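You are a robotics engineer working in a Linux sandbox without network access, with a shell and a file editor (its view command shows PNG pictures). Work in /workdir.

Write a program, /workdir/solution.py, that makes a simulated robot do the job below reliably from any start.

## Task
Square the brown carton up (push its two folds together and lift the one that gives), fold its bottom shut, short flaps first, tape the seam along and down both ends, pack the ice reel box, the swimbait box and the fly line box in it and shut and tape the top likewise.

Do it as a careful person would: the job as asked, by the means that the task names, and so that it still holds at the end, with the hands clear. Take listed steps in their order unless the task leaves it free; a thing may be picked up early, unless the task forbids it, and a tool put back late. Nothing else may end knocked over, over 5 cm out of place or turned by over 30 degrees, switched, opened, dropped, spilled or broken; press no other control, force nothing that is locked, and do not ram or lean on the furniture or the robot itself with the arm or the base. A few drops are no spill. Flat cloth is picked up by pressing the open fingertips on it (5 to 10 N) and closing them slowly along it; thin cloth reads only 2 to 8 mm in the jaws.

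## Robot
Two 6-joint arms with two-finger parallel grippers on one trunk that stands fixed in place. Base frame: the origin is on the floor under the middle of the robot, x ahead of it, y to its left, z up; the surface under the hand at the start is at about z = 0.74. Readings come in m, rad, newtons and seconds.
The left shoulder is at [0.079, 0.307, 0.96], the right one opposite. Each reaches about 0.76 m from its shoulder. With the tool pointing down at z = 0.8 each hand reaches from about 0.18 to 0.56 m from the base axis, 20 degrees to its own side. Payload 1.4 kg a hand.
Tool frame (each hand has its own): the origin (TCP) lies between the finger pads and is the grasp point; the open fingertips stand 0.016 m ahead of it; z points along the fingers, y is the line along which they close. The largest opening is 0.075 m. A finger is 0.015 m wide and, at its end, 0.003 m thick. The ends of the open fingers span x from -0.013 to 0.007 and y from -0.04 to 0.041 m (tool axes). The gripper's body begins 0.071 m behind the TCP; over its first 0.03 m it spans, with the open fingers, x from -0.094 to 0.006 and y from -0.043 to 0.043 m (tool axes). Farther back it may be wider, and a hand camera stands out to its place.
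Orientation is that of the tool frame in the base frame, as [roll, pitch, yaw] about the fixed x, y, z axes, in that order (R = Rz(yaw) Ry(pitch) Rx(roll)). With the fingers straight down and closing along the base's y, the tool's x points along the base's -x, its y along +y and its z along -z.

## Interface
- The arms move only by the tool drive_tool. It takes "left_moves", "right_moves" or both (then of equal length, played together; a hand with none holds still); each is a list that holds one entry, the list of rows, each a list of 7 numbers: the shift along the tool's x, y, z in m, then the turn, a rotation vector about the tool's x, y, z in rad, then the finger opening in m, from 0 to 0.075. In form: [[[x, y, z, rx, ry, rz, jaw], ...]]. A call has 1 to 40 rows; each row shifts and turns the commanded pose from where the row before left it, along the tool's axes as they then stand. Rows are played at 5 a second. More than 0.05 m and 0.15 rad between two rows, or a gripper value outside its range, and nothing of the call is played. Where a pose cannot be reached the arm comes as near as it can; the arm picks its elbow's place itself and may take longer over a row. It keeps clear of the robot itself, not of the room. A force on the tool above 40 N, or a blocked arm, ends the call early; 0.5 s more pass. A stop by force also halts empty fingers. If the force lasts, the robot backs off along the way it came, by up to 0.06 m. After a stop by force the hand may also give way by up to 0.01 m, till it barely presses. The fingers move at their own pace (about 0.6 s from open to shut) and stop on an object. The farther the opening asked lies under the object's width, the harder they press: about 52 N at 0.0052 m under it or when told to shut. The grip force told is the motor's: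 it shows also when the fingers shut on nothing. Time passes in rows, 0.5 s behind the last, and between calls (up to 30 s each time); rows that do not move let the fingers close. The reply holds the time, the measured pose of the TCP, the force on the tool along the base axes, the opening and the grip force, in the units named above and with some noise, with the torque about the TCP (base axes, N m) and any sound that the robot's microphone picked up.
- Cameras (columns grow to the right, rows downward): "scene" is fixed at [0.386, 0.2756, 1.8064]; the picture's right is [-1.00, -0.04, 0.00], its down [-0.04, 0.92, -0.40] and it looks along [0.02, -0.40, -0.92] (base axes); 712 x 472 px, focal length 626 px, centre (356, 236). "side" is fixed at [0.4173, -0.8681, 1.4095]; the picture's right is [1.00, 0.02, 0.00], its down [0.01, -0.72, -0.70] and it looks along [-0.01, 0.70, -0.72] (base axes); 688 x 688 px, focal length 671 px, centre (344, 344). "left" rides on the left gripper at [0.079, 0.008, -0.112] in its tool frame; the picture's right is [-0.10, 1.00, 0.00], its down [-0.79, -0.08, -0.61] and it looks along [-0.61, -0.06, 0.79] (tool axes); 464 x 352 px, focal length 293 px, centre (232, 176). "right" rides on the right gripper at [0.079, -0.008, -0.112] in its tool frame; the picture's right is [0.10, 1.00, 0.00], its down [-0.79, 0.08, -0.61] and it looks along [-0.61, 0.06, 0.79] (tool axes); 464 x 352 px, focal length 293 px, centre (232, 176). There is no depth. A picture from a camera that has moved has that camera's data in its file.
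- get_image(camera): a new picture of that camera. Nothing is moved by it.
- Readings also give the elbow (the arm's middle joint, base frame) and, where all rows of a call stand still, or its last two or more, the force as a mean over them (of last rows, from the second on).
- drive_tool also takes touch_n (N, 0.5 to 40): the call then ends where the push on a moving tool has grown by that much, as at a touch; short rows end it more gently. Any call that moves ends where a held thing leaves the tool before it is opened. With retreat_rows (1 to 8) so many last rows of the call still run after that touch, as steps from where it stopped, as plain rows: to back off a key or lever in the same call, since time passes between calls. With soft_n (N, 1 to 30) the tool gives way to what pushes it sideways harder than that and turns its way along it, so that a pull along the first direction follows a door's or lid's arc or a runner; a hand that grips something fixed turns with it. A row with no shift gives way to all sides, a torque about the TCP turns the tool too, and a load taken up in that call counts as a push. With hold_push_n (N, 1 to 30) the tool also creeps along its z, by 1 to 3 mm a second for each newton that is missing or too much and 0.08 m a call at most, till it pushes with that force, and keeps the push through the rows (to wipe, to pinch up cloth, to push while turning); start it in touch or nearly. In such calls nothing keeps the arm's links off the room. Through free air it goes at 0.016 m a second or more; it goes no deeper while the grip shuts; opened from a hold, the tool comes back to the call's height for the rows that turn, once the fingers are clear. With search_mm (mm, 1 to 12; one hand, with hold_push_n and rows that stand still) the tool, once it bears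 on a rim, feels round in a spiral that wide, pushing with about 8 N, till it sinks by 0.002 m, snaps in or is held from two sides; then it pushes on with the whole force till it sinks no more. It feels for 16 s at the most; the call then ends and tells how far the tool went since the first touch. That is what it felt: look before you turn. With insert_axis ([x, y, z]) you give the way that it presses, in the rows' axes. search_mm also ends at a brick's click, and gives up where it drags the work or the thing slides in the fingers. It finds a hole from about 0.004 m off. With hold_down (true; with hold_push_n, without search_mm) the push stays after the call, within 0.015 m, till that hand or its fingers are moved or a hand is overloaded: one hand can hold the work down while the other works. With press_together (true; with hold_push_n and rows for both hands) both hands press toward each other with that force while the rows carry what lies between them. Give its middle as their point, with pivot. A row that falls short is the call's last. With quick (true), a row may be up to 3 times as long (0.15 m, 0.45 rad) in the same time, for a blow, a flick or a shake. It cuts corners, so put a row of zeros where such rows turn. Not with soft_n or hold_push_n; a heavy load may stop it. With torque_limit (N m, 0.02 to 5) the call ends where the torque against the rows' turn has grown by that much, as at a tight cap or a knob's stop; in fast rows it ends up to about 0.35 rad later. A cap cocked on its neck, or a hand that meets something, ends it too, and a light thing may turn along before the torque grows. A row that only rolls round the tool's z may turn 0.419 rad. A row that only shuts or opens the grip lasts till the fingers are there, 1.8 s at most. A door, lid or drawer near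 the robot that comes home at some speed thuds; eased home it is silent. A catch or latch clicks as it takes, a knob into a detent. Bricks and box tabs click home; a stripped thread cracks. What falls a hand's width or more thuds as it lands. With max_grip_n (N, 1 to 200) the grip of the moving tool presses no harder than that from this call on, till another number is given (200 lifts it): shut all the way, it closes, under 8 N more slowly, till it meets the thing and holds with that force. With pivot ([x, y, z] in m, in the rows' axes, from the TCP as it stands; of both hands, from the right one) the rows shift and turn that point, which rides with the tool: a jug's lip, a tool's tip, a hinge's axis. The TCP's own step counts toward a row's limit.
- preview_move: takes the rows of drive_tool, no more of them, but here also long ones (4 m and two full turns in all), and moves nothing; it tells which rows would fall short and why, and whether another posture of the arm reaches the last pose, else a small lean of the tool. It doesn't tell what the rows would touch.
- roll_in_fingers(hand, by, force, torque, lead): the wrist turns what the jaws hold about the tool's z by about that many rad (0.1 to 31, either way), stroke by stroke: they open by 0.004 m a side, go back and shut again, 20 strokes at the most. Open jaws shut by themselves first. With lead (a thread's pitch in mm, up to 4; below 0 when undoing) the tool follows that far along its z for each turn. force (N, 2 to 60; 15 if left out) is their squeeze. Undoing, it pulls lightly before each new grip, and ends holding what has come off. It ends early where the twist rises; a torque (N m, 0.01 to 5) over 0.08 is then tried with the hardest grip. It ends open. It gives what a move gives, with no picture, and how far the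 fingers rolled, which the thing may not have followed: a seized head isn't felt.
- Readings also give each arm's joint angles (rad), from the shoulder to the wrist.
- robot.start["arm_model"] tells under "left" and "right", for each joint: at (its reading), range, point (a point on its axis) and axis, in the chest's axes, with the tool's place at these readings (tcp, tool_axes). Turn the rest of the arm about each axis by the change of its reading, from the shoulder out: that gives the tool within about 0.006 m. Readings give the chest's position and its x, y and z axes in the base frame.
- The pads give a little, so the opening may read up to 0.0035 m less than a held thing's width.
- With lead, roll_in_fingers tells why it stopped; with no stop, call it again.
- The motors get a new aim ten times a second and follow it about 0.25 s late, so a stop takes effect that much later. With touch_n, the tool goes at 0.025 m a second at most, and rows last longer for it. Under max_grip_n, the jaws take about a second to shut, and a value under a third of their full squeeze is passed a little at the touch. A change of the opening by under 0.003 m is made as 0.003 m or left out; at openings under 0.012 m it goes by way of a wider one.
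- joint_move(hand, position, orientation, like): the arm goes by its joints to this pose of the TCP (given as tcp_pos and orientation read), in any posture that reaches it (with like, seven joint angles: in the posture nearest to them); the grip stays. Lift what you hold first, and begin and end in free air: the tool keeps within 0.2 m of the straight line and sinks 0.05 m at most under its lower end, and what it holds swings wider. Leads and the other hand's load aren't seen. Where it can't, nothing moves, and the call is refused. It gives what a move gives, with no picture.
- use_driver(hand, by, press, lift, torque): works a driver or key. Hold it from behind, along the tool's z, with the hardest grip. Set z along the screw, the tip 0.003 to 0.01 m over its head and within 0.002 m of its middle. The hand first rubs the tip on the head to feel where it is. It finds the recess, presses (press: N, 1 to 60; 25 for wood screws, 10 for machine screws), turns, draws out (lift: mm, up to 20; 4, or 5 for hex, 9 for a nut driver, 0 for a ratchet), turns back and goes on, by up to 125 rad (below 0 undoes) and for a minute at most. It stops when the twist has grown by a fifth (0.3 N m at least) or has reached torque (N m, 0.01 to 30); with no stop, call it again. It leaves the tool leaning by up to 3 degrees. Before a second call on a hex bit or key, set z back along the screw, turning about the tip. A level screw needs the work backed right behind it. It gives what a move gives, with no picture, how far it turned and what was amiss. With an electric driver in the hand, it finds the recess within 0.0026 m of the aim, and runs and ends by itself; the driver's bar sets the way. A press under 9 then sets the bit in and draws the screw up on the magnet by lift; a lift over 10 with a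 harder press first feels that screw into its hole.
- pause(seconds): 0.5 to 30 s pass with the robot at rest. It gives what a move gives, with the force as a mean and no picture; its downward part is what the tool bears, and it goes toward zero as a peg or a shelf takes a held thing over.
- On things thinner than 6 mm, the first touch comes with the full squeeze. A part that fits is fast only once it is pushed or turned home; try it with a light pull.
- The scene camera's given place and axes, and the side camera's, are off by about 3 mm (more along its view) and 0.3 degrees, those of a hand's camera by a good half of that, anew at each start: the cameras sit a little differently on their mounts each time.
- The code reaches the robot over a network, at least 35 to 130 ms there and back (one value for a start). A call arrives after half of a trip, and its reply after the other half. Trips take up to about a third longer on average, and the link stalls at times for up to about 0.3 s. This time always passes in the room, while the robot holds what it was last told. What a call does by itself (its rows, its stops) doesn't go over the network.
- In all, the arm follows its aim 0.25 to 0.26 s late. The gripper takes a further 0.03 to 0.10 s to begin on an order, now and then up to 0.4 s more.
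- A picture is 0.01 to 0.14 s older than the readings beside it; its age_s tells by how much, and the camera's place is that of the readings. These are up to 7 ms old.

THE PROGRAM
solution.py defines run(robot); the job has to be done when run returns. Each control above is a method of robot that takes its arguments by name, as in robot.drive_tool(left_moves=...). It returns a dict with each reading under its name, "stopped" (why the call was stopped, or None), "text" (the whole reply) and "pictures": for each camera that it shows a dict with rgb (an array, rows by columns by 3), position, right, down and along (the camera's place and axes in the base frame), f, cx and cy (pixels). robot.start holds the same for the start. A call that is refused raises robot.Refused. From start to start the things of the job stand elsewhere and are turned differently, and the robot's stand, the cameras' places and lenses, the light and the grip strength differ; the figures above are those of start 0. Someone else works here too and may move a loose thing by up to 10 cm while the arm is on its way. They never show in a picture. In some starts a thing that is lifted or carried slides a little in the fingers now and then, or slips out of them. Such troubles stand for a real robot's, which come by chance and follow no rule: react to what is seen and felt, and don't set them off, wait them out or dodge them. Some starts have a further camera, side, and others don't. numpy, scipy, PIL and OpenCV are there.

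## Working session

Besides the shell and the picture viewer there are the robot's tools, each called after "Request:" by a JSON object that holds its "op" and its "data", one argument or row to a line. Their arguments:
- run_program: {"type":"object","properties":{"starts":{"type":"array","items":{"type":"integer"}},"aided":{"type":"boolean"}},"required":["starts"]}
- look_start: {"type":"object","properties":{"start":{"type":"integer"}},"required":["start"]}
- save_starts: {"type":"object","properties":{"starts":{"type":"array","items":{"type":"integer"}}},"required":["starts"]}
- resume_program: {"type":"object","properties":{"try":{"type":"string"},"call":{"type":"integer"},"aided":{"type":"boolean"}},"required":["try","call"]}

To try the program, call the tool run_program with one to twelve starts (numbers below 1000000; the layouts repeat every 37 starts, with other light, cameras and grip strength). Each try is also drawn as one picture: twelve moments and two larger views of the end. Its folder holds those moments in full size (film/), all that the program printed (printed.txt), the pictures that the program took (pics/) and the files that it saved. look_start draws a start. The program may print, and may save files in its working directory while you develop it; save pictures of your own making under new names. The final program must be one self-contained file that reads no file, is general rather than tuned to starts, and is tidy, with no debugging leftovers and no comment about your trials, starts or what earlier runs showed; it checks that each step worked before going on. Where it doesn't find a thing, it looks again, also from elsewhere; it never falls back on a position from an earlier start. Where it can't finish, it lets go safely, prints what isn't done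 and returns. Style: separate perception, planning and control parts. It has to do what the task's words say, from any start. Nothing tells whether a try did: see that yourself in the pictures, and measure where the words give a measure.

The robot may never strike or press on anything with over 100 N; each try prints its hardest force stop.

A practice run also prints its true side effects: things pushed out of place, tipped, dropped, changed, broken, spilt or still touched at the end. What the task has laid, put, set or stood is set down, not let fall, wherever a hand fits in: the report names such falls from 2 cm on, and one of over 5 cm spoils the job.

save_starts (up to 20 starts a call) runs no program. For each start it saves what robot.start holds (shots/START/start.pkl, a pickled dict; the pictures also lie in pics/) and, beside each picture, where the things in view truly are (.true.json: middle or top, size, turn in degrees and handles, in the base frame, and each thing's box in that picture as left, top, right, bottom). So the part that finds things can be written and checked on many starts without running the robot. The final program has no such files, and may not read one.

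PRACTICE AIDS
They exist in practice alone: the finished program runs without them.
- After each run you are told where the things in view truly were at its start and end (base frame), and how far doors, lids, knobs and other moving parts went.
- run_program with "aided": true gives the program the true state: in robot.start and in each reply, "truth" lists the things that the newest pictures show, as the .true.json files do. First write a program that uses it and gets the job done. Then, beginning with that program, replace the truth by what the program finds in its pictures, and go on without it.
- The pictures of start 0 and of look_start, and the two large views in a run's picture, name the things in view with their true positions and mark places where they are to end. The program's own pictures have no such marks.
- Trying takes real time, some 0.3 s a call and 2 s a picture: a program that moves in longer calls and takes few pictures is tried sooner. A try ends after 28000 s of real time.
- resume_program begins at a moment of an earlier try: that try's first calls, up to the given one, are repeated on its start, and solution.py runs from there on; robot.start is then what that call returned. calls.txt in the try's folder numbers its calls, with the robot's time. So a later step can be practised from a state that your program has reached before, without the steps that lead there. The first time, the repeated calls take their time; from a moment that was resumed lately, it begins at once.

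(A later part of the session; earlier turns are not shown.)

```bash
cd /workdir; cat src/40_* src/46_* src/47_* src/49_*
```

```text
# ----------------------------------------------------------------------------------------------
# Planning: the scene, and the rating of moves. A worth is the least margin of any joint, in rad,
# or the least clearance, with a centimetre counted as a quarter of a radian
# ----------------------------------------------------------------------------------------------

AMPLE, PER_METRE, LEAST = 0.4, 25, 0.04


class Mishap(Exception):
    """A step has gone wrong; it may be tried again."""


class Moved(Mishap):
    """A thing has turned out to be elsewhere."""


class NoWay(Mishap):
    """The arms cannot do a step with the things where they are."""


class Stuck(Exception):
    """A step cannot be done."""


class Scene:
    """What is known of the table and of the things on it."""

    def __init__(self):
        self.things, self.table = {}, None

    @property
    def carton(self):
        return self.things[CARTON]

    def put(self, thing):
        self.things[thing.name] = thing

    def having(self, *things):
        """A copy of the scene in which these things are otherwise."""
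        twin = copy.copy(self)
        twin.things = {**self.things, **{thing.name: thing for thing in things}}
        return twin

    def without(self, *names):
        twin = copy.copy(self)
        twin.things = {name: thing for name, thing in self.things.items() if name not in names}
        return twin

    def blocks(self, *but):
        """The things as obstacles, a carton as its hull."""
        groups = [[thing.hull()] if name == CARTON else thing.blocks(0.008 * (name == LEAFLET))
                  for name, thing in self.things.items() if name not in but]
        return sum(groups, [])

    def hiding(self, name):
        """What may hide a thing from a camera."""
        return TRUNK + PLINTHS + [block for other, thing in self.things.items() if other != name
                                  for block in thing.blocks()]

    def inland(self, points):
        """How far points lie within the table's edges."""
        return -(points[..., :2] @ self.table[:, :2].T + self.table[:, 2]).max(axis=-1)


def attitudes(tilts, step=20):
    """Tool orientations with the fingers leaning by these angles from straight down, every way round."""
    tilt, azimuth, roll = grid(np.array(tilts) * DEG, *[np.arange(0, 360, step) * DEG] * 2)
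    along, level = swung(-Z, swung(X, Y, azimuth), tilt), swung(Y, -X, azimuth)
    return tool_axes(along, swung(level, cross(along, level), roll))[(tilt > 0) | (azimuth == 0)]


def worth(hand, tools, opening, blocks, load=None, slack=0.0, score=None):
    """The worth of each candidate; tools are stacked by moment, then by candidate. Slack adds to the clearance."""
    tools = np.asarray(tools)
    reach = reach_margin(hand, tools).min(axis=0)
    score = np.minimum(reach - 0.6 * np.maximum(reach - AMPLE / 2, 0), AMPLE if score is None else score)
    for moment in tools:
        keep = np.flatnonzero(score > 0)
        for part in np.array_split(keep, len(keep) // 500 + 1) if len(keep) else ():
            balls = arm_balls(hand, moment[part], opening, load)
            room = np.minimum(clearance(balls, blocks) + slack, own_room(balls) / 2)
            score[part] = np.minimum(score[part], PER_METRE * room)
    return score


def best(score, what):
    index = np.unravel_index(np.argmax(score), np.shape(score))
    if np.asarray(score)[index] < LEAST:
        raise NoWay("the arms find no way to " + what)
    return index if len(index) > 1 else index[0]


def some(places, what):
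    if not len(places):
        raise NoWay("there is no place " + what)
    return places


def best_plan(planner, choices, worth_of):
    """The best plan that a planner makes for any of these choices."""
    plans, failure = [], None
    for choice in choices:
        try:
            plans.append(planner(choice))
        except Mishap as mishap:
            failure = mishap
    if not plans:
        raise failure
    return max(plans, key=worth_of)


def planned_worth(planner, *arguments):
    """The worth of what a planner makes of its task; zero where it finds no way."""
    try:
        return planner(*arguments)[0]
    except Mishap:
        return 0


def apart(first, second):
    """The worth of the gap between the two arms."""
    return 5 * (spacing(first[..., 1::2, :], second[..., 1::2, :]) - 0.025)


def best_pair(tools, scores, openings, what, count=40):
    """For each hand the index of its candidate, so that both are good and the arms stay apart."""
    picks, balls = {}, {}
    for hand in HANDS:
        order = np.argsort(-scores[hand])[:max(np.sum(scores[hand] > scores[hand].max() / 2), 1)]
        picks[hand] = order[np.unique(np.int32(np.linspace(0, 1, count) ** 2 * (len(order) - 1)))]
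        balls[hand] = arm_balls(hand, np.asarray(tools[hand])[:, picks[hand]], openings[hand])
    gaps = np.min([apart(left[:, None], right) for left, right in zip(*balls.values())], axis=0)
    left, right = (scores[hand][picks[hand]] for hand in HANDS)
    score = np.minimum(np.minimum.outer(left, right), gaps) + 0.02 * np.add.outer(left, right)
    return {hand: picks[hand][index] for hand, index in zip(HANDS, best(score, what))}, score.max()


class Stroke:
    """Tool poses in turn, each with the force that a point of the tool is to push with there."""

    def __init__(self, hand, tools, forces=(0, 0, 0), points=TIP, worth=0.0):
        self.hand, self.tools, self.worth = hand, np.asarray(tools), worth
        self.forces, self.points = (np.broadcast_to(values, (len(tools), 3)) for values in (forces, points))

    def moved(self, shift):
        return Stroke(self.hand, shift @ self.tools, self.forces @ shift[:3, :3].T, self.points, self.worth)

    def aims(self):
        return [pressing(self.hand, *moment) for moment in zip(self.tools, self.forces, self.points)]


# ----------------------------------------------------------------------------------------------
# Planning: picking boxes up, setting them aside and packing them
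# ----------------------------------------------------------------------------------------------

HOVER = 0.055
FLOOR, SNUG = -0.045, 0.07
HANDY = vec(0.38, 0.26, TABLE)
WORK_AREA = Block(pose((0.36, -0.18, TABLE)), (0.44, 0.66, 0.2))
# The ends of the carton stay free, so that the short flaps can be creased deep into it.
PACKING = {"ice reel box": upright(0.031 * Y, 0), "fly line box": upright(-0.032 * Y, 0), "swimbait box": upright(0 * Y, SHUT)}


def width_in(box, grip):
    return 2 * np.abs(grip[:3, 1]) @ box.solids[0].half


def box_grips(box):
    """Tool poses in a box's frame that take it by two upright faces, and how much speaks against each."""
    half, up = box.solids[0].half, np.rint(box.frame[2, :3])
    tilt, camera, along = grid(np.arange(-60, 61, 5) * DEG, vec(-1, 1), vec(-0.6, -0.3, 0, 0.3, 0.6))
    grips, costs = [], []
    for closing in np.eye(3):
        if closing @ up == 0 and closing @ half < 0.03:
            length = cross(up, closing)
            axes = tool_axes(swung(-up, length, tilt), camera[:, None] * swung(length, up, tilt))
            spots = along[:, None] * length * half + (np.abs(up) @ half - 0.023) * up
            grips.append(placed(TIP, axes, spots))
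            costs.append(0.12 * np.abs(along) + 0.03 * np.abs(tilt))
    return np.concatenate(grips), np.concatenate(costs)


def picks(scene, name, hand):
    """The grips with which a hand can take a box where it lies, and their worth."""
    box = scene.things[name]
    grips, costs = box_grips(box)
    tools = box.frame @ grips
    score = worth(hand, [tools, shifted(tools, HOVER * Z)], OPEN, scene.blocks(name), slack=0.004)
    palms = arm_balls(hand, tools, OPEN)[:, PALM]
    score = np.minimum(score, PER_METRE * clearance(palms, [TABLE_BLOCK] + box.blocks()))
    keep = (score > LEAST) & (clearance(arm_balls(hand, tools, OPEN), [TABLE_BLOCK]) > 0.002)
    return grips[keep], score[keep], costs[keep]


def parking_spots(scene, name, keep_free, count=72):
    """Poses for a box in easy reach of the left hand, away from other things and from some blocks."""
    box = scene.things[name]
    frames = scattered(box.frame, spots_in((0.24, 0.56), (0.1, 0.45), 0.025), np.arange(0, 360, 30) * DEG)
    rim = apply(frames, box.solids[0].rim(0, 0.03))
    points = with_radii(rim, np.zeros(rim.shape[1]))
    room = np.min([clearance(points, scene.blocks(name)) - 0.03, clearance(points, keep_free),
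                   scene.inland(rim).min(axis=1) - 0.015], axis=0)
    reach = np.linalg.norm(frames[:, :2, 3] - ARM_BASE["left"][:2], axis=1)
    score = 2 * np.minimum(room, 0.02) - np.maximum(np.abs(reach - 0.33) - 0.07, 0) - 0.15 * gap(frames, box.frame)[0]
    order = np.argsort(-score)
    return frames[order[room[order] > min(0, max(room.max() - 0.005, -0.01))][:count]]


def plan_transfer(scene, name, goals):
    """A hand, its grip on a box and one of the goals, for a move across the table."""
    plans = []
    for hand in HANDS:
        grips, first, costs = picks(scene, name, hand)
        for rank, goal in enumerate(goals if len(grips) else ()):
            tools = goal @ grips
            score = worth(hand, [tools, shifted(tools, HOVER * Z)], OPEN, scene.blocks(name), score=first)
            rating = np.where(score > LEAST, 1 + np.minimum(score, 0.25) - costs - 0.0005 * rank, 0)
            plans.append((rating.max(), hand, grips[rating.argmax()], goal))
    return plans[best(vec(0, *[plan[0] for plan in plans]), "move the " + name) - 1][1:]


def plan_pull(scene, name):
    """A stroke that presses on a box which is out of a good grip's reach, and draws it toward where it is handy."""
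    box = scene.things[name]
    top = box.frame[:3, 3] * (1, 1, 2) - TABLE * Z
    length, turn = grid(vec(0.05, 0.08, 0.12), np.arange(0, 360, 15) * DEG)
    ways = length[:, None] * swung(X, Y, turn)
    swept = np.concatenate([apply(shifted(box.frame, share * ways), box.solids[0].rim(0, 0.03)) for share in (0.3, 0.6, 1)], axis=1)
    room = np.minimum(clearance(with_radii(swept, np.zeros(swept.shape[1])), scene.blocks(name)), scene.inland(swept).min(axis=1))
    spots = top + np.linspace(0, 1, 4)[:, None] * ways[np.argmax(10 * np.minimum(room, 0.015) - np.linalg.norm(top + ways - HANDY, axis=1))]
    hand = max(HANDS, key=lambda h: SIDE[h] * (top[1] + 0.12))
    axes = attitudes(range(0, 61, 10), 20)
    tools = [placed(TIP, axes, spot) for spot in (spots[0] + 0.03 * Z, spots[0], spots[-1])]
    score = worth(hand, tools, 0, scene.blocks(name) + [TABLE_BLOCK]) - 0.5 * np.maximum(np.abs(axes[:, 2, 0]) - 0.45, 0)
    return pressed_along(hand, axes[best(score, "reach the " + name)], spots, 4)


def backed(board, depth):
    """A board made thicker on its outer face, so that it cannot pass between the balls that stand for a hand."""
    return Block(board.frame @ pose(depth / 2 * Z), 2 * board.half + depth * Z)


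def packing_ways(carton, box, level):
    """Ways for a box from over the carton down to its place, by moment and candidate, and how much speaks against each.

    The hand fills the carton nearly from end to end, so the box may lean, dip and shift a little to suit it.
    """
    spot = PACKING[box.name]
    lean, half_turn, dip, shift = grid(np.sign(spot[1, 3]) * vec(8, 12, 16)[:3 if spot[1, 3] else 1] * DEG, vec(0, np.pi),
                                       np.linspace(-10, 10, 9) * DEG, np.linspace(-0.008, 0.008, 5))
    up = np.rint(box.frame[2, :3])
    length = Y if up[0] else X
    axes = (rot(lean[:, None] * X) @ spot[:3, :3] @ rot(dip[:, None] * Y) @ rot(half_turn[:, None] * Z)
            @ np.array([length, cross(up, length), up]))
    heights = level - (axes[:, 2] @ box.corners().T).min(axis=1)
    goals = pose(apply(spot, shift[:, None] * X) + heights[:, None] * Z, axes)
    over = (crease(Y)[2] + FLAP + 0.015 - level) * Z - 0.5 * spot[1, 3] * Y
    ways = np.array([shifted(goals, rise) for rise in (over, over / 2 + 0.0275 * Z, 0.055 * Z, 0.025 * Z, 0 * Z)])
    return carton.frame @ ways, 0.1 * np.abs(lean) + 0.25 * np.abs(dip) + 2 * np.abs(shift)


def plan_packing(scene, name, level, held=None):
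    """The worth, the hand, its grip on a box, and the box's way down to a level in the carton.

    Held is the hand and the grip, if the box has been taken already.
    """
    carton, box, plans = scene.carton, scene.things[name], []
    blocks = scene.blocks(CARTON, *ITEMS) + [backed(board, 0.02) for board in carton.blocks()]
    ways, against = packing_ways(carton, box, level)
    for hand in held[:1] if held else HANDS:
        grips, first, costs = (held[1][None], vec(AMPLE), vec(0)) if held else picks(scene, name, hand)
        way, grip = np.nonzero(np.abs((ways[-1, :, None] @ grips)[..., 2, 0]) < 0.25)
        if len(way):
            tools = ways[::-1, way] @ grips[grip]
            score = worth(hand, tools, width_in(box, grips[0]) + 0.006, blocks, slack=0.001)
            rating = 2 * np.minimum(score, 0.2) + 0.2 * np.minimum(first[grip], 0.2) - 0.2 * costs[grip] - against[way]
            k = np.argmax(rating + (score > (LEAST if held else SNUG)))
            plans.append((score[k] * (held is not None or score[k] > SNUG), hand, grips[grip[k]], ways[:, way[k]]))
    return plans[best(vec(0, *[plan[0] for plan in plans]), "pack the " + name) - 1]


def packing_stands(scene, name, level):
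    """Poses on the table from which a box can be packed, for one that cannot be from where it lies."""
    box = scene.things[name]
    spots = (spot for spot in parking_spots(scene, name, [scene.carton.hull()], 240)[::5]
             if planned_worth(plan_packing, scene.having(at(box, spot)), name, level))
    return list(itertools.islice(spots, 8))


# ----------------------------------------------------------------------------------------------
# Planning: taking the tape gun up and laying it down. It is the right hand's tool
# ----------------------------------------------------------------------------------------------

GUN_OPENING, GUN_HOVER = 0.055, 0.06


def gun_grip(camera, along, rake):
    """Tool poses in the gun's frame that take the handle from the hub's side; camera is 1 where that is at the nose."""
    camera, along = np.asarray(camera)[..., None], np.asarray(along)[..., None]
    return pose(along * X + HANDLE[1] * Y - 0.008 * Z, tool_axes(swung(-Z, X, rake), camera * swung(X, Z, rake)))


def gun_grips(gun):
    """All grips on the handle from above that keep off the roll, and how much speaks against each."""
    camera, along, rake = grid(vec(-1, 1), vec(-0.115, -0.09, -0.075, -0.045), np.arange(-40, 41, 10) * DEG)
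    grips = turned(gun_grip(camera, along, rake), -quarters_over(gun.frame) * SHUT * X, HANDLE)
    hand = np.vstack([both_fingers(GUN_OPENING), PALM_BALLS])
    keep = clearance(moved_balls(grips, hand), gun.solids) > 0.002
    return grips[keep], (np.abs(along + 0.045) + 0.05 * np.abs(rake))[keep]


def quarters_over(frame):
    """By how many quarter turns about its handle a gun has rolled from lying hub up."""
    return round(np.arctan2(frame[2, 1], frame[2, 2]) / SHUT)


def gun_worth(scene, frames, grips):
    """The worth of taking or leaving the gun at these poses with these grips."""
    tools = (frames @ grips).reshape(-1, 4, 4)
    score = worth("right", [tools, shifted(tools, GUN_HOVER * Z)], GUN_OPENING, scene.blocks(GUN))
    return np.where(clearance(arm_balls("right", tools, GUN_OPENING), [TABLE_BLOCK]) > -0.001, score, 0)


def gun_spots(scene, frames, room):
    """Those poses at which the gun lies on the table and clear of other things."""
    balls = moved_balls(frames, scene.things[GUN].load(pose()))
    free = clearance(balls, scene.blocks(GUN) + TRUNK) > room
    return frames[free & (scene.inland(apply(frames, [ROLL, ROLLER])).min(axis=1) > 0.01)]


def gun_stands(scene, home, grip):
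    """Poses beside the work from which the gun can be taken with this grip, the best first."""
    spots = spots_in((0.27, 0.56), (-0.62, -0.39), 0.025)
    frames = gun_spots(scene, scattered(home, spots, np.arange(0, 101, 12) * DEG), 0.03)
    distance, angle = gap(frames, home)
    score = gun_worth(scene, frames, grip)
    rating = np.minimum(score, 0.22) - 0.3 * distance - 0.03 * angle - np.maximum(frames[:, 1, 3] + 0.46, 0)
    order = np.argsort(-rating)
    return some(frames[order[score[order] > 2 * LEAST][:60]], "to lay the " + GUN)


def righting_poses(scene):
    """Poses in which a gun that has fallen on its edge or hub tips a quarter turn toward lying hub up, when let go."""
    gun = scene.things[GUN]
    over = quarters_over(gun.frame)
    attitudes = [rot(np.sign(over) * 20 * DEG * X)] if abs(over) == 1 else [
        rot(sense * 10 * DEG * X) @ axes for sense, axes in zip((-1, 1), GUN_ON_EDGE)]
    spots = spots_in((0.3, 0.58), (-0.6, -0.3), 0.04)
    frames = np.concatenate([scattered(gun.resting(pose(axes=axes)), spots, np.arange(0, 360, 30) * DEG) for axes in attitudes])
    frames = gun_spots(scene, frames, 0.04)
    return frames[np.argsort(-scene.inland(frames[:, :3, 3]))]


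def plan_gun_shift(scene, goals):
    """A grip with which the gun can be taken where it is and laid down at one of the goals; and that goal."""
    grips, costs = gun_grips(scene.things[GUN])
    score = np.minimum(gun_worth(scene, scene.things[GUN].frame, grips),
                       gun_worth(scene, goals[:, None], grips).reshape(len(goals), len(grips)))
    rating = 1 + np.minimum(score, 0.2) - costs - np.linspace(0, 0.07, len(goals))[:, None]
    goal, grip = best(np.append(np.where(score > LEAST, rating, 0), np.zeros((1, len(grips))), axis=0), "move the " + GUN)
    return grips[grip], goals[goal]


# ----------------------------------------------------------------------------------------------
# Planning: the places on the table at which both arms can do each part of the work
# ----------------------------------------------------------------------------------------------

SQUARING_PLACE = upright(vec(0.41, -0.06, TABLE), -105 * DEG)
LYING_PLACE = upright(vec(0.4, -0.1, TABLE), -118 * DEG)
TAPING_PLACE = upright(vec(0.425, -0.19, TABLE), -45 * DEG)
ROLLING_PLACES = upright(vec((0.35, -0.04, TABLE), (0.335, -0.03, TABLE), (0.43, 0.02, TABLE)), vec(-80, -82, -90) * DEG)
PACKING_PLACE = upright(vec(0.335, 0.075, TABLE), -44 * DEG)


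def around(place, shift, turn):
    """Places near one, the nearest first."""
    steps = np.linspace(-1, 1, 9)
    x, y, yaw = grid(shift * steps, shift * steps, turn * steps[::2])
    order = np.argsort(np.hypot(x, y) + 0.15 * np.abs(yaw), kind="stable")
    return shifted(place @ upright(vec(0, 0, 0), yaw), np.column_stack([x, y, 0 * x]))[order]


def free_places(scene, carton, places, attitude=np.eye(3), room=0.025, overhang=0.015):
    """The carton's poses at those places where it has the table under it and keeps clear of other things."""
    frames = carton.resting(places @ pose(axes=attitude))
    rim = apply(frames, at(carton, pose()).hull().rim(0, 0.03))
    free = clearance(with_radii(rim, np.zeros(rim.shape[1])), scene.blocks(CARTON) + TRUNK) > room
    support = scene.inland(rim).min(axis=1) + overhang
    return some(frames[free & (support > min(0, support[free].max(initial=-0.03) - 0.01))], "for the carton")


def either_way(frames):
    """Each pose and its half turn about the vertical."""
    return np.array([frame @ upright(vec(0, 0, 0), turn) for frame in frames for turn in (0, np.pi)])


def taping_places(scene):
    return free_places(scene.without(*ITEMS), Carton(0), around(TAPING_PLACE, 0.06, 10 * DEG))


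def packing_places(scene):
    return free_places(scene, Carton(0, lower=[SHUT] * 4), around(PACKING_PLACE, 0.08, 20 * DEG), room=0.012,
                       overhang=0.045)


def plan_stand_up(scene):
    """The pinch that stands a lying carton on its far end, at the taping place if it can."""
    places = taping_places(scene)
    goals = either_way(np.concatenate([places[:1], places[3:20:8], places[40::40]]))
    return plan_pinch(scene, [scene.carton.resting(goal) for goal in goals], swinging_ways)


def lying_places(scene):
    """Poses for a lying carton at which the right hand can well take it by a flap, the best first."""
    grips, hovers, fits = pinches(scene.carton)
    frames = free_places(scene, scene.carton, around(LYING_PLACE, 0.06, 8 * DEG), rot(SHUT * X), 0.008, overhang=0.06)
    frames = frames[::len(frames) // 60 + 1]
    worths = [pinch_worths(scene, "right", frame @ grips, frame @ hovers, fits).max() for frame in frames]
    return frames[np.argsort(0.5 * gap(frames, scene.carton.frame)[0] - np.minimum(worths, 0.28))]


def rolling_places(scene, rolled=0):
    """Poses for a carton that is rolled toward the robot, a quarter turn at a time, till its open end is up."""
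    carton = scene.carton
    quarter = int(carton.frame[2, 2] > -0.7) + rolled
    return free_places(scene, carton, around(ROLLING_PLACES[quarter], 0.04, 10 * DEG),
                       rot((2 + quarter) * SHUT * X), room=0.012)


def squaring_worths(scene, places):
    """How good these places are for squaring the carton: in reach, on the table and clear of the other things."""
    room, support = flat_room(scene, places)
    return np.min([Squaring(places, FLAT).worth(scene.blocks(CARTON)), 20 * room, 10 * support + 0.1], axis=0)


def stand_up_worth(scene, place):
    return planned_worth(plan_stand_up, scene.having(Carton(0, frame=lying(place, SHUT))))


def plan_squaring_place(scene):
    """Where to square the carton, so that it is also handy for standing it up; and the worth of that place."""
    places = around(SQUARING_PLACE, 0.06, 8 * DEG)
    score = squaring_worths(scene, places)
    distance, angle = gap(places, SQUARING_PLACE)
    plans = []
    for index in np.argsort(distance + 0.15 * angle - np.minimum(score, 0.22))[:12]:
        plans.append((places[index], min(score[index], stand_up_worth(scene, places[index]) + 0.02)))
        if plans[-1][1] > 0.2:
            break
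    return max(plans, key=lambda plan: plan[1])
```

```bash
cd /workdir; cat dev/wrap.py; cat dev/mk.sh dev/at.sh dev/log.sh; ls runs | tail -8; cat src/48_*
```

```text
# ======================= development wrapper (not part of the program) =======================
import pickle, sys, types, glob, time, traceback, os, builtins
np.set_printoptions(precision=3, suppress=True, linewidth=220)
class Dev:
    truth = {}; fresh = (); calls = 0; clock = 0; log = None; job = None; nview = 0
def dlog(*a):
    print(f'[{Dev.calls} {Dev.clock:.0f}s]', *a, file=Dev.log, flush=True)
class Spy:
    def __init__(s, robot):
        s.robot = robot; s.start = robot.start; s.Refused = robot.Refused; s.note(robot.start)
        if NO_SIDE and 'side' in s.start.get('pictures', {}):
            s.start = dict(s.start); s.start['pictures'] = {k: v for k, v in s.start['pictures'].items() if k != 'side'}
    def note(s, r):
        Dev.clock = r.get('clock', Dev.clock)
        for t in r.get('truth') or []:
            n = t['name'].replace('red ', ''); o = Dev.truth.get(n)
            if o and (n in ITEMS or n == GUN) and n not in [v[0] for v in (Dev.job.rig.held.values() if Dev.job else ())] and (np.linalg.norm(np.subtract(t['centre'], o['centre'])) > .004 or abs(t['yaw'] - o['yaw']) > 3):
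                dlog('   MOVED', n, o['centre'], o['yaw'], '->', t['centre'], t['yaw'], t['tilt'])
        for t in r.get('truth') or []: Dev.truth[t['name'].replace('brown carton ', '').replace('red ', '')] = t
        Dev.fresh = [t['name'].replace('brown carton ', '').replace('red ', '') for t in r.get('truth') or []]
    def __getattr__(s, name):
        def call(**kw):
            r = getattr(s.robot, name)(**kw); Dev.calls += 1; s.note(r)
            if name != 'get_image':
                ex = [l for l in r['text'].split('\n') if l and not l.startswith(('left_', 'right_', 'clock', 'chest', 'left joints', 'right joints', 'stops so far'))]
                if ex: dlog('   !', ex)
            return r
        return call
def state():
    T = Dev.truth
    if 'brown carton' not in T: return ''
    g = lambda n: (f"{T[n]['now']:.0f}" + ('' if n in Dev.fresh else '?')) if n in T else '-'
    c = T['brown carton']
    return f"w{g('right wall')} b " + ' '.join(g(n + ' bottom flap') for n in ('left', 'right', 'front', 'back')) + ' t ' + ' '.join(g(n + ' top flap') for n in ('left', 'right', 'front', 'back')) + f" @{c['centre'][0]:.3f},{c['centre'][1]:.3f},{c['centre'][2]:.3f} y{c['yaw']:.0f} t{c['tilt']:.0f}"
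def xyy(f): return f"({f[0,3]:.3f},{f[1,3]:.3f},{f[2,3]:.3f},{heading(f[:3,0])/DEG:.0f})"
def error(thing):
    T = Dev.truth
    if thing.name not in T: return 'no truth'
    t = T[thing.name]; stale = '' if thing.name in Dev.fresh else '(stale)'
    if thing.name == CARTON:
        mine = [thing.blocks()[k].frame[:3, 3] for k in (6, 9)]
        e = min((m - t['centre'] for m in mine), key=np.linalg.norm)
        ax = np.array(T['front bottom flap']['axis']) if 'front bottom flap' in T else swung(X, Y, t['yaw'] * DEG)
        return f"err{(1000*e).round(1)} {wrap(heading(thing.frame[:3,0])-heading(ax),np.pi)/DEG:+.1f}d lean{thing.lean/DEG:.1f} up{(thing.upper/DEG).round()} {stale} {state()}"
    return f"err{(1000*(thing.frame[:3,3]-t['centre'])).round(1)} {wrap(heading(thing.frame[:3,0])-t['yaw']*DEG,2*np.pi if thing.name==GUN else np.pi)/DEG:+.1f}d tilt{t['tilt']} {stale}"
def caller(skip=('follow', 'play', 'f', 'travel', 'look', 'rest', 'make_way')):
    f = sys._getframe(2); names = []
    while f and f.f_code.co_name in skip: names.append(f.f_code.co_name); f = f.f_back
    return f'{f.f_code.co_name}:{f.f_lineno}' + ('>travel' if 'travel' in names else '')
def patch(cls, name, after):
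    old = getattr(cls, name)
    def f(s, *a, **k):
        r = old(s, *a, **k); after(s, r, *a, **k); return r
    setattr(cls, name, f)
def true_blocks():
    out = {}
    for n, t in Dev.truth.items():
        if 'pivot' in t:
            c, a = np.array(t['centre']), unit(np.array(t['axis'], float)); o = c - t['pivot']; o = unit(o - a * (o @ a))
            short = n.split()[0] in ('left', 'right')
            size = (FLAP, (0.143 if short else 0.213), BOARD) if 'flap' in n else ((0.15, 0.0934, BOARD) if short else (0.22, 0.101, BOARD))
            out[''.join(w[0] for w in n.split()) + ('' if n in Dev.fresh else '?')] = Block(pose(c, np.column_stack([o, a, cross(o, a)])), size)
        elif n in ITEMS and t['tilt'] < 10: out[n[:3]] = Block(upright(vec(*t['centre']), t['yaw'] * DEG), ITEMS[n][1])
        elif n == GUN and t['tilt'] < 10:
            for k, b in enumerate(moved(upright(vec(*t['centre']), t['yaw'] * DEG), tape_gun().solids)): out[f'gun{min(k,2)}' + "'" * (k - 2)] = b
    out['table'] = TABLE_BLOCK
    return out
def contacts(rig, h, near=.003):
    balls = rig.balls(h); o = ''
    for n, b in true_blocks().items():
        if h in rig.held and n[:3] in rig.held[h][0]: continue
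        d = b.distance(balls[:, :3]) - balls[:, 3]
        for g, sl in (('f', FINGERS), ('P', PALM), ('L', LINKS), ('H', slice(59, None))):
            if len(d[sl]) and d[sl].min() < near: k = d[sl].argmin(); o += f" {g}{k % 15 if g == 'f' else k}:{n}{1000*d[sl].min():+.0f}"
    return o
def after_follow(s, r, paths, *a, **k):
    o = caller()
    for h in paths:
        d = inverse(s.sent[h]) @ read_pose(s.reading, h)
        o += f" | {h[0]}{s.at(h)[:3,3]} e{(1000*(read_pose(s.reading,h)[:3,3]-s.sent[h][:3,3])).round()} {np.linalg.norm(rotvec_of(d))/DEG:.1f}d F{s.force(h).round()} g{1000*s.gap(h):.0f}{contacts(s, h)}"
        if h in s.held and s.held[h][0] in Dev.fresh:
            n, g = s.held[h]; f = s.at(h) @ inverse(g); o += f" held{(1000 * (np.array(Dev.truth[n]['centre']) - f[:3, 3]) @ s.at(h)[:3, :3]).round()}"
    dlog(o + (roller_note(s) if 'right' in paths else ''), '' if 'travel' in o else state())
patch(Rig, 'follow', after_follow)
_follow = Rig.follow
def f(s, paths, *a, **k):
    who = caller().split(':')[0]; n = len(next(iter(paths.values())))
    if who not in SPLIT.split(',') or n < 4 or 'travel' in caller(): return _follow(s, paths, *a, **k)
    for i in range(0, n, 2):
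        r = _follow(s, {h: p[i:i + 2] for h, p in paths.items()}, *a, **k)
        if KEEP_VIEWS:
            c = 'side' if 'side' in s.calibration.cameras else 'scene'
            cv2.imwrite(f'snap_{Dev.calls:04d}.png', np.asarray(s.robot.get_image(camera=c)['pictures'][c]['rgb'], np.uint8)[..., ::-1])
    return r
Rig.follow = f
patch(Rig, 'set_fingers', lambda s, r, h, *a, **k: dlog('fingers', h, f"{1000*s.gap(h):.1f}mm {s.reading[h+'_gripper_force']}N"))
patch(Rig, 'pause', lambda s, r, *a: dlog('pause', a, state()))
patch(Lookout, 'locate', lambda s, r, name, views, *a: dlog('LOC', name, xyy(r.frame), [v.camera[:2] for v in views], error(r)))
patch(Lookout, 'search', lambda s, r, thing, *a: dlog('FOUND', r.name, xyy(r.frame), error(r)))
patch(Lookout, 'inspect_flaps', lambda s, r, *a: dlog('FLAPS', xyy(s.scene.carton.frame), error(s.scene.carton)))
patch(Calibration, 'fit', lambda s, r, *a: dlog('CAL', r.hits, r.shown, [(s.offsets[h] / DEG).round(1) for h in HANDS], error(r.thing)))
_view_init = View.__init__
def view_init(s, camera, picture, calibration, arms):
    _view_init(s, camera, picture, calibration, arms)
    s.recipe = (int(np.asarray(picture['rgb'], np.int64).sum()), {k: v for k, v in picture.items() if k != 'rgb'}, [np.float32(a) for a in arms])
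View.__init__ = view_init
def keep(kind, *what):
    with open('fits.pkl', 'ab') as h: Dump(h).dump((Dev.calls, kind, dict(Dev.truth), *what))
_refined = refined
def after_load(s, g, hand, *a, **k):
    n = s.rig.held[hand][0]; t = Dev.truth.get(n); f = s.scene.things[n].frame; o = ''
    if t:
        o = f"err{(1000*(f[:3,3]-t['centre']) @ f[:3,:3]).round(1)}"
        if n == GUN: o += f" handle{(1000*(apply(f,HANDLE)-t['handles'][0]) @ f[:3,:3]).round(1)}"
    dlog('LOAD', n, g[:3, 3].round(4), g[:3, 2].round(3), o, '' if n in Dev.fresh else '(stale)')
patch(Lookout, 'inspect_load', after_load)
def refined(views, thing, *a):
    fit = _refined(views, thing, *a)
    if sys._getframe(1).f_code.co_name in ('glance', '<genexpr>', 'inspect_flaps', 'inspect_load') and sys._getframe(2).f_code.co_name != 'find':
        dlog('   fit', thing.name, fit.hits, fit.shown, f'{fit.share:.2f}'); keep('refined', views, thing, a, fit.thing)
    return fit
_find = find
def find(views, thing, *a):
    fit = _find(views, thing, *a); dlog('   find', thing.name, fit.hits, fit.shown, f'{fit.share:.2f}', len(views)); keep('find', views, thing, a, fit.thing); return fit
class Dump(pickle.Pickler):
    def persistent_id(s, o):
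        if isinstance(o, Spy): return 'robot'
        if isinstance(o, View): return ('view', o.camera, o.frame, *o.recipe)
        if isinstance(o, (type, types.FunctionType)) and globals().get(o.__name__) is o: return o.__name__
    def reducer_override(s, o):
        if globals().get(type(o).__name__) is type(o) and hasattr(o, '__dict__') and type(o).__module__ == Dev.__module__: return (object.__new__, (type(o),), o.__dict__)
        return NotImplemented
def dump(o, f):
    with open(f, 'wb') as h: Dump(h).dump(o)
    np.savetxt(f[:-3] + 'key', state_key(o[0].rig.reading))
def state_key(r): return vec(r['clock'] / 1000, *r['left_tcp_pos'], *r['right_tcp_pos'], *r['left_joint angles'], *r['right_joint angles'])
def undump(f, robot=None):
    class U(pickle.Unpickler):
        def persistent_load(s, p): return robot if p == 'robot' else globals()[p]
    return U(open(f, 'rb')).load()
def run(robot):
    Dev.log = open('log.txt', 'w'); spy = Spy(robot); first = 0; t0 = time.time()
    if robot.start['clock'] > 0:
        f = os.environ.get('STATE') or RESUME
        if not f.endswith('pkl'):
            f = min(glob.glob('/workdir/runs/*/state_*.key'), key=lambda p: np.abs(np.loadtxt(p) - state_key(robot.start)).sum())[:-3] + 'pkl'
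            print('state', f[14:], np.abs(np.loadtxt(f[:-3] + 'key') - state_key(robot.start)).sum().round(3))
        job, first, Dev.calls, Dev.truth = undump(f, spy); job.rig.reading = robot.start if 'left_tcp_pos' in robot.start else job.rig.reading
        Dev.fresh = (); job.rig.calibration.take(job.rig.calibration.values)
    else: job = Job(spy)
    Dev.job = job
    for k, (name, step) in enumerate(job.steps()):
        if k < first: continue
        if k >= STOP_BEFORE: break
        job.rig.pause(0.5); dump((job, k, Dev.calls, Dev.truth), f'state_{k}.pkl'); dlog('=====', k, name, f'real={time.time()-t0:.0f}')
        try: job.do(step)
        except Exception:
            tb = traceback.extract_tb(sys.exc_info()[2]); print('FAILED', k, name, repr(sys.exc_info()[1]), '<'.join(f'{f.name}:{f.lineno}' for f in tb[::-1][:6])); return
    job.rig.pause(0.5); dump((job, k + (k < STOP_BEFORE), Dev.calls, Dev.truth), f'state_{k + (k < STOP_BEFORE)}.pkl')
    print(f'end call {Dev.calls} t={Dev.clock:.0f} real={time.time()-t0:.0f}', state())
_print = builtins.print
def print(*a, **k):
    _print(*a, **k)
    if 'file' not in k and Dev.log: _print('PRINT', *a, file=Dev.log, flush=True)
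def revive(robot, f):
    """For experiments at any call: the job of an earlier state, with the hands where they are now."""
    Dev.log = open('log.txt', 'w'); spy = Spy(robot)
    job, _, _, truth = undump('/workdir/runs/' + f, spy); Dev.truth = {**truth, **Dev.truth}; Dev.job = job; rig = job.rig; rig.calibration.take(rig.calibration.values)
    rig.reading = robot.start if 'left_tcp_pos' in robot.start else spy.pause(seconds=.5)
    rig.sent = {h: read_pose(rig.reading, h) for h in HANDS}
    rig.openings = {h: 0 if rig.reading[h + '_gripper_force'] > 2 else min(rig.gap(h), OPEN) for h in HANDS}
    return job
_tape_contrasts = tape_contrasts if 'tape_contrasts' in globals() else None
def tape_contrasts(*a):
    r = _tape_contrasts(*a); dlog('TAPE', r.round(2)); return r
def roller_note(rig):
    if rig.held.get('right', [0])[0] != GUN or GUN not in Dev.truth or 'handles' not in Dev.truth[GUN]: return ''
    F = inverse(rig.scene.carton.frame); g = F @ rig.at('right') @ inverse(rig.held['right'][1]); t = Dev.truth[GUN]
    c, h = (apply(F, vec(*p)) for p in (t['centre'], t['handles'][0]))
    a = np.arctan2((c - h)[2], (c - h)[0]) - np.arctan2(.017, .091); r = c + ROLLER[0] * swung(X, Z, a) + ROLLER[1] * swung(Z, -X, a)
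    return f" roller{(1000*apply(g, ROLLER)).round()} true{(1000*r).round()}" if abs(r[1]) < .03 and abs(r[0]) < .2 else ''
#!/bin/bash
# mk.sh [KEY=value ...] : development build.  RESUME=runs/x/state_k.pkl STOP=n NO_SIDE=1 KEEP=1 EXTRA=file
cd /workdir; RESUME=; STOP=99; NO_SIDE=0; KEEP=0; EXTRA=; SPLIT=; for a in "$@"; do eval "$a"; done
{ cat src/*.py; echo "RESUME='/workdir/$RESUME';STOP_BEFORE=$STOP;NO_SIDE=$NO_SIDE;KEEP_VIEWS=$KEEP;SPLIT='$SPLIT'"; cat dev/wrap.py $EXTRA; } > solution.py; python3 -c "import ast;ast.parse(open('solution.py').read())"
#!/bin/bash
# at.sh RUN STEP : the call at which to resume
d=$(ls -d /workdir/runs/$1*); python3 - "$d" "$2" <<'E'
import sys
d,k=sys.argv[1:]; t=1000*float(open(f'{d}/state_{k}.key').readline())
L=[l.split() for l in open(d+'/calls.txt')]; L=[l for l in L if len(l)>3 and l[3]=='pause']
print(d.split('/')[-1],k,min(L,key=lambda l:abs(float(l[1])-t)))
E
#!/bin/bash
# log.sh RUN [from-step] [pattern] : the log without travels and fits
f=$(ls -d /workdir/runs/$1*)/log.txt
grep -vE '>travel|   fit |LOC (tape|ice|fly|swim)|pause \(0.5|^  File|^    [a-z~^]|^Traceback' $f | awk -v k="===== ${2:-}" 'index($0,k)||k=="===== "{p=1} p' | grep -E "${3:-.}" | sed -E 's/ +/ /g; s/\[ /[/g; s/ \]/]/g; s/([0-9])\.( |\])/\1\2/g; s/brown carton/C/; s/0\.([0-9]{3})/.\1/g; s/-0( |\])/0\1/g'"; s/'//g" | cut -c1-${W:-230}
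078_start0
079_start0
080_start1
080_start13
080_start19
080_start2
080_start3
080_start4
# ----------------------------------------------------------------------------------------------
# Planning: taping. The roller goes up the end wall at +x, along the seam and down the other end wall.
# It presses only on the faces and rounds the corners freely; the left hand holds the carton meanwhile
# ----------------------------------------------------------------------------------------------

ON_END, ON_TOP = INSIDE[0] / 2 + BOARD + ROLLER_RADIUS, LID + ROLLER_RADIUS
END_PUSH, TOP_PUSH, HOLD_PUSHES, HOLD_OPENING = 6.5, 10, (20, 16), 0.03
TAPE_END, OVER_FLAPS, OVER_TOP = -0.011, 0.07, 0.035


def roller_legs(first, last):
    """The roller's x and z, the gun's slope in degrees and the push along x and z; first and last are slopes.

    The tape parts if the roller takes hold again far from where it left off, so the corners are rounded closely.
    """
    return {
        "start": [(ON_END + 0.03, TAPE_END, first, 0, 0), (ON_END, TAPE_END, first, 0, 0),
                  (ON_END, TAPE_END, first, -END_PUSH, 0), (ON_END, 0.042, first, -END_PUSH, 0)],
        "corner": [(ON_END, 0.042, first, 0, 0), (0.134, 0.058, first, 0, 0), (0.129, 0.072, -86, 0, 0),
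                   (0.105, 0.072, -82, 0, 0), (0.103, ON_TOP, -82, 0, 0), (0.103, ON_TOP, -82, 0, -TOP_PUSH),
                   (0.04, ON_TOP, -78, -1, -TOP_PUSH)],
        "seam": [(-0.03, ON_TOP, -65, -1, -TOP_PUSH), (-0.102, ON_TOP, -50, -1, -TOP_PUSH),
                 (-0.102, ON_TOP, -50, -1, 0), (-0.112, 0.07, -48, 0, 0), (-0.136, 0.068, last, 0, 0),
                 (-0.138, 0.041, last, 0, 0)],
        "end": [(-ON_END, 0.041, last, 0, 0), (-ON_END, 0.041, last, END_PUSH, 0),
                (-ON_END, TAPE_END, last, END_PUSH, -1)],
        "cut": [(-ON_END, TAPE_END, -48, END_PUSH, 0), (-ON_END - 0.005, TAPE_END - 0.002, -60, END_PUSH, 0),
                (-ON_END - 0.005, TAPE_END - 0.002, -60, 0, 0), (-ON_END - 0.035, TAPE_END + 0.01, -60, 0, 0)],
    }


def roller_stroke(carton, grip, leg):
    x, z, slope, *push = np.array(leg, float).T
    ahead, up = swung(X, Z, slope * DEG), swung(Z, -X, slope * DEG)
    guns = placed(ROLLER, np.stack([ahead, up, cross(ahead, up)], axis=-1), np.column_stack([x, 0 * x, z]))
    forces = np.column_stack([push[0], 0 * x, push[1]]) @ carton.frame[:3, :3].T
    return Stroke("right", carton.frame @ guns @ grip, forces, apply(inverse(grip), ROLLER))


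class Hold:
    """Candidate poses, in the carton's frame, in which the left fingertips lie on a spot of its shut top."""

    def __init__(self, scene, axes, spots, opening, hover, costs=0):
        self.points = np.where(axes[:, 2:, 0] > 0, TIP_HEEL, TIP_TOE)
        self.grips = placed(self.points, axes, spots + LID * Z)
        tools = scene.carton.frame @ self.grips
        score = worth("left", [tools, shifted(tools, hover * Z)], opening, scene.blocks(CARTON, GUN))
        balls = arm_balls("left", tools, opening)
        body = clearance(balls[:, PALM.start:], [scene.carton.folded(range(4), SHUT).hull()])
        self.score = np.minimum(score, PER_METRE * (body - 0.004)) - costs
        self.good = np.argsort(-self.score)[:np.clip(np.sum(self.score > 0), 1, 250)]
        self.balls = balls[self.good]

    def beside(self, other_arm):
        """The worth, pose and touching point of the best candidate, given all that the other arm sweeps."""
        score = np.minimum(self.score[self.good], apart(self.balls, other_arm))
        score += 0.05 * self.score[self.good]
        return score.max(), self.grips[self.good[score.argmax()]], self.points[self.good[score.argmax()]]


def seam_hold(scene):
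    """The open fingers stand astride the seam, so that each closes one long flap."""
    tilt, camera, along = grid(np.arange(0, 71, 5) * DEG, vec(-1, 1), vec(-0.075, -0.06, -0.045))
    axes = tool_axes(swung(-Z, X, tilt), camera[:, None] * swung(X, Z, tilt))
    return Hold(scene, axes, along[:, None] * X, 0.05, OVER_FLAPS)


def top_hold(scene):
    """Both fingertips press on the top, so that the carton does not slide away from the roller."""
    tilt, azimuth, camera, x, y = grid(np.arange(10, 71, 10) * DEG, np.arange(0, 360, 15) * DEG, vec(-1, 1),
                                       vec(-0.03, 0, 0.03, 0.06), vec(0, 0.03, 0.05))
    axes = tool_axes(swung(-Z, swung(X, Y, azimuth), tilt), camera[:, None] * swung(swung(X, Y, azimuth), Z, tilt))
    return Hold(scene, axes, np.column_stack([x, y, 0 * x]), HOLD_OPENING, OVER_TOP, 0.4 * y + 0.3 * np.abs(x))


class Taping:
    """The grip on the gun, its slopes at both ends and the left hand's two holds, for the carton as it stands."""

    def __init__(self, scene, grips=None):
        self.scene, self.load = scene, scene.things[GUN].load
        self.blocks = scene.blocks(CARTON, GUN) + [TABLE_BLOCK]
        grips = gun_grip(np.ones(3), np.full(3, -0.045), vec(0, 10, 20) * DEG) if grips is None else grips
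        holds, plans = (seam_hold(scene), top_hold(scene)), []
        for grip in grips:
            start = max((self.rated(grip, first, 0, ["start", "corner"], holds[0]) for first in (-86, -92, -100)),
                        key=lambda plan: plan[0])
            end = max((self.rated(grip, 0, last, ["end", "cut"], holds[1]) for last in (-40, -35, -30)),
                      key=lambda plan: plan[0] + 0.003 * plan[2])
            rest = self.rated(grip, 0, end[2], ["seam"])[0]
            plans.append((min(start[0], end[0], rest) + 0.05 * (start[0] + end[0]), grip, start, end))
        self.worth, self.grip, start, end = plans[best(vec(*[plan[0] for plan in plans]), "tape the seam")]
        self.legs, self.holds = roller_legs(start[1], end[2]), (start[3], end[3])

    def rated(self, grip, first, last, names, hold=None):
        legs = roller_legs(first, last)
        tools = roller_stroke(self.scene.carton, grip, sum((legs[name] for name in names), [])).tools
        score = worth("right", tools[:, None], 0.022, self.blocks, self.load(grip))[0]
        if hold is None or score < LEAST:
            return score, first, last, None
        swept = arm_balls("right", tools[[0, len(tools) // 2, -1]], 0.022, self.load(grip)[::2])
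        held, *touch = hold.beside(swept[:, PALM.start:].reshape(-1, 4))
        return min(score, held), first, last, touch

    def stroke(self, name):
        return roller_stroke(self.scene.carton, self.grip, self.legs[name])

    def pressed(self, index, heights, pushes):
        """A stroke of the left hand through some heights over one of its holds."""
        grip, point = self.holds[index]
        tools = shifted(self.scene.carton.frame @ grip, vec(*heights)[:, None] * Z)
        return Stroke("left", tools, -vec(*pushes)[:, None] * Z, point)

    def backed(self, name):
        """A leg down the far end, with the hold that takes up most of the roller's sideways push."""
        roller = self.stroke(name)
        hold = self.pressed(1, [0] * len(roller.tools), [HOLD_PUSHES[1]] * len(roller.tools))
        hold.forces = hold.forces - 0.6 * roller.forces * (1, 1, 0)
        return roller, hold

    def left_over_top(self, index, tool):
        """How far the left fingertips of a tool at this pose are over the shut carton's top."""
        return apply(inverse(self.scene.carton.frame) @ tool, self.holds[index][1])[2] - LID
```

```bash
cd /workdir; dev/log.sh 080_start4 14 | cut -c1-220 | head -70; cat runs/080_start4/printed.txt | tail -20
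```

```text
[655 1152s] ===== 14 taping the top real=1519
[660 1156s] take_gun:2786 | r[.381 -.616 .764] e[0 0 3] 0.5d F[-1 0 0] g55 w89 b 90 90? 90? 90? t 87 87 44 44 @.380,-.259,.792 y145 t90
[661 1158s] fingers right 21.8mm 59.7N
[662 1160s] take_gun:2794 | r[.382 -.615 .793] e[-7 0 -8] 2.6d F[0 0 -5] g22 held[-9 2 2] w89 b 90 90? 90? 90? t 87 87 44 44 @.380,-.259,.792 y145 t90
[663 1162s] ! [stopped in row 5 (right hand): the held thing left the tool; the commanded pose is now the measured one]
PRINT trying again: stopped in row 5 (right hand): the held thing left the tool; the commanded pose is now the measured one
[667 1170s] LOC C (.419,-.206,.800,-35) [sc, si] err[-2.4 -11.1 8.3] +10.9d lean1.8 up[90 90 46 46] w89 b 90 90? 90? 90? t 87 87 44 44 @.380,-.259,.792 y145 t90
[674 1179s] MOVED fly line box [.409, -.223, .763] 139.0 -> [0.41, -.232, .763] 145.0 3
[676 1179s] LOC C (.424,-.196,.800,-35) [ri, le, sc, si] err[1 -0.4 8.3] +10.8d lean0.6 up[90 90 48 44] w89 b 90 90? 90? 90? t 87 87 44 44 @.380,-.259,.792 y145 t90
[676 1179s] FLAPS (.424,-.196,.800,-35) err[1 -0.3 8.3] +10.8d lean0.6 up[90 90 48 44] w89 b 90 90? 90? 90? t 87 87 44 44 @.380,-.259,.792 y145 t90
[676 1179s] find tape gun 104 104 1.00 2
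[676 1179s] FOUND tape gun (.436,-.641,.769,51) err[3.8 2.2 0] +0.2d tilt0 
PRINT trying again: the right arm finds no free way
[681 1198s] LOC C (.419,-.206,.800,-35) [sc, si] err[-2.4 -11.1 8.3] +10.9d lean1.8 up[90 90 46 46] w89 b 90 90? 90? 90? t 87 87 44 44 @.380,-.259,.792 y145 t90
[691 1208s] LOC C (.424,-.197,.800,-35) [ri, le, sc, si] err[0.5 -1.2 8.3] +10.7d lean0.7 up[90 90 48 44] w89 b 90 90? 90? 90? t 87 87 44 44 @.380,-.259,.792 y145 t90
[691 1208s] FLAPS (.423,-.197,.800,-35) err[0.5 -1.2 8.3] +10.7d lean0.7 up[90 90 48 44] w89 b 90 90? 90? 90? t 87 87 44 44 @.380,-.259,.792 y145 t90
PRINT trying again: the right arm finds no free way
[696 1226s] LOC C (.419,-.206,.800,-35) [sc, si] err[-2.5 -11.1 8.3] +10.9d lean1.8 up[90 90 46 46] w89 b 90 90? 90? 90? t 87 87 44 44 @.380,-.259,.792 y145 t90
[705 1234s] LOC C (.424,-.196,.800,-35) [ri, le, sc, si] err[1 -0.4 8.3] +10.8d lean0.6 up[90 90 48 44] w89 b 90 90? 90? 90? t 87 87 44 44 @.380,-.259,.792 y145 t90
[705 1234s] FLAPS (.424,-.196,.800,-35) err[1.1 -0.4 8.3] +10.8d lean0.5 up[90 90 48 44] w89 b 90 90? 90? 90? t 87 87 44 44 @.380,-.259,.792 y145 t90
PRINT trying again: the right arm finds no free way
[709 1252s] LOC C (.419,-.206,.800,-35) [sc, si] err[-2.5 -11.2 8.3] +10.8d lean1.9 up[90 90 46 46] w89 b 90 90? 90? 90? t 87 87 44 44 @.380,-.259,.792 y145 t90
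[719 1262s] find C 372 606 0.61 4
[719 1262s] find C 372 606 0.61 4
[719 1262s] LOC C (.421,-.199,.800,-34) [ri, le, sc, si] err[-1 -4.2 8.3] +11.0d lean1.0 up[90 90 44 48] w89 b 90 90? 90? 90? t 87 87 44 44 @.380,-.259,.792 y145 t90
[719 1262s] FLAPS (.421,-.199,.800,-34) err[-1 -4.3 8.3] +11.0d lean1.0 up[90 90 44 48] w89 b 90 90? 90? 90? t 87 87 44 44 @.380,-.259,.792 y145 t90
PRINT trying again: the right arm finds no free way
[723 1283s] LOC C (.419,-.206,.800,-35) [sc, si] err[-2.4 -11.1 8.3] +10.9d lean1.8 up[90 90 46 46] w89 b 90 90? 90? 90? t 87 87 44 44 @.380,-.259,.792 y145 t90
[732 1292s] find C 384 619 0.62 4
[732 1292s] find C 384 619 0.62 4
[732 1292s] LOC C (.421,-.200,.800,-35) [ri, le, sc, si] err[-1.1 -4.8 8.3] +10.8d lean1.2 up[90 90 44 48] w89 b 90 90? 90? 90? t 87 87 44 44 @.380,-.259,.792 y145 t90
[732 1292s] FLAPS (.421,-.200,.800,-35) err[-1.1 -4.8 8.3] +10.8d lean1.2 up[90 90 44 48] w89 b 90 90? 90? 90? t 87 87 44 44 @.380,-.259,.792 y145 t90
PRINT trying again: the right arm finds no free way
[736 1313s] LOC C (.419,-.206,.800,-35) [sc, si] err[-2.5 -11.2 8.3] +10.9d lean1.8 up[90 90 45 46] w89 b 90 90? 90? 90? t 87 87 44 44 @.380,-.259,.792 y145 t90
[746 1323s] find C 381 615 0.62 4
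[746 1323s] find C 381 615 0.62 4
[746 1323s] LOC C (.421,-.199,.800,-34) [ri, le, sc, si] err[-0.8 -4.4 8.3] +11.0d lean1.0 up[90 90 44 47] w89 b 90 90? 90? 90? t 87 87 44 44 @.380,-.259,.792 y145 t90
[746 1323s] FLAPS (.421,-.199,.800,-34) err[-0.8 -4.4 8.3] +11.0d lean1.1 up[90 90 44 47] w89 b 90 90? 90? 90? t 87 87 44 44 @.380,-.259,.792 y145 t90
PRINT trying again: the right arm finds no free way
[751 1344s] LOC C (.419,-.205,.800,-35) [sc, si] err[-2.4 -10.8 8.3] +10.9d lean1.8 up[90 90 45 46] w89 b 90 90? 90? 90? t 87 87 44 44 @.380,-.259,.792 y145 t90
[761 1354s] find C 336 550 0.61 4
[761 1354s] find C 336 550 0.61 4
[761 1354s] LOC C (.423,-.198,.800,-34) [ri, le, sc, si] err[-0.1 -2.9 8.3] +11.0d lean0.6 up[90 90 48 47] w89 b 90 90? 90? 90? t 87 87 44 44 @.380,-.259,.792 y145 t90
[761 1354s] FLAPS (.422,-.198,.800,-34) err[-0.2 -2.9 8.3] +11.0d lean0.7 up[90 90 36 47] w89 b 90 90? 90? 90? t 87 87 44 44 @.380,-.259,.792 y145 t90
PRINT trying again: the right arm finds no free way
[766 1376s] LOC C (.419,-.205,.800,-35) [sc, si] err[-2.4 -10.8 8.3] +10.9d lean1.8 up[90 90 45 46] w89 b 90 90? 90? 90? t 87 87 44 44 @.380,-.259,.792 y145 t90
[776 1386s] find C 383 614 0.62 4
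[776 1386s] find C 383 614 0.62 4
[776 1386s] LOC C (.421,-.199,.800,-34) [ri, le, sc, si] err[-1.1 -4.2 8.3] +11.0d lean1.0 up[90 90 44 47] w89 b 90 90? 90? 90? t 87 87 44 44 @.380,-.259,.792 y145 t90
[776 1386s] FLAPS (.421,-.199,.800,-34) err[-1.1 -4.2 8.3] +11.0d lean1.0 up[90 90 44 48] w89 b 90 90? 90? 90? t 87 87 44 44 @.380,-.259,.792 y145 t90
PRINT FAILED 14 taping the top Stuck(too many attempts have failed) achieve:2517<fetch_gun:2821<tape:2843<achieve:2511<seal:2837<do:2521
trying again: stopped in row 5 (right hand): the held thing left the tool; the commanded pose is now the measured one
trying again: the right arm finds no free way
trying again: the right arm finds no free way
trying again: the right arm finds no free way
trying again: the right arm finds no free way
trying again: the right arm finds no free way
trying again: the right arm finds no free way
trying again: the right arm finds no free way
FAILED 14 taping the top Stuck('too many attempts have failed') achieve:2517<fetch_gun:2821<tape:2843<achieve:2511<seal:2837<do:2521
```

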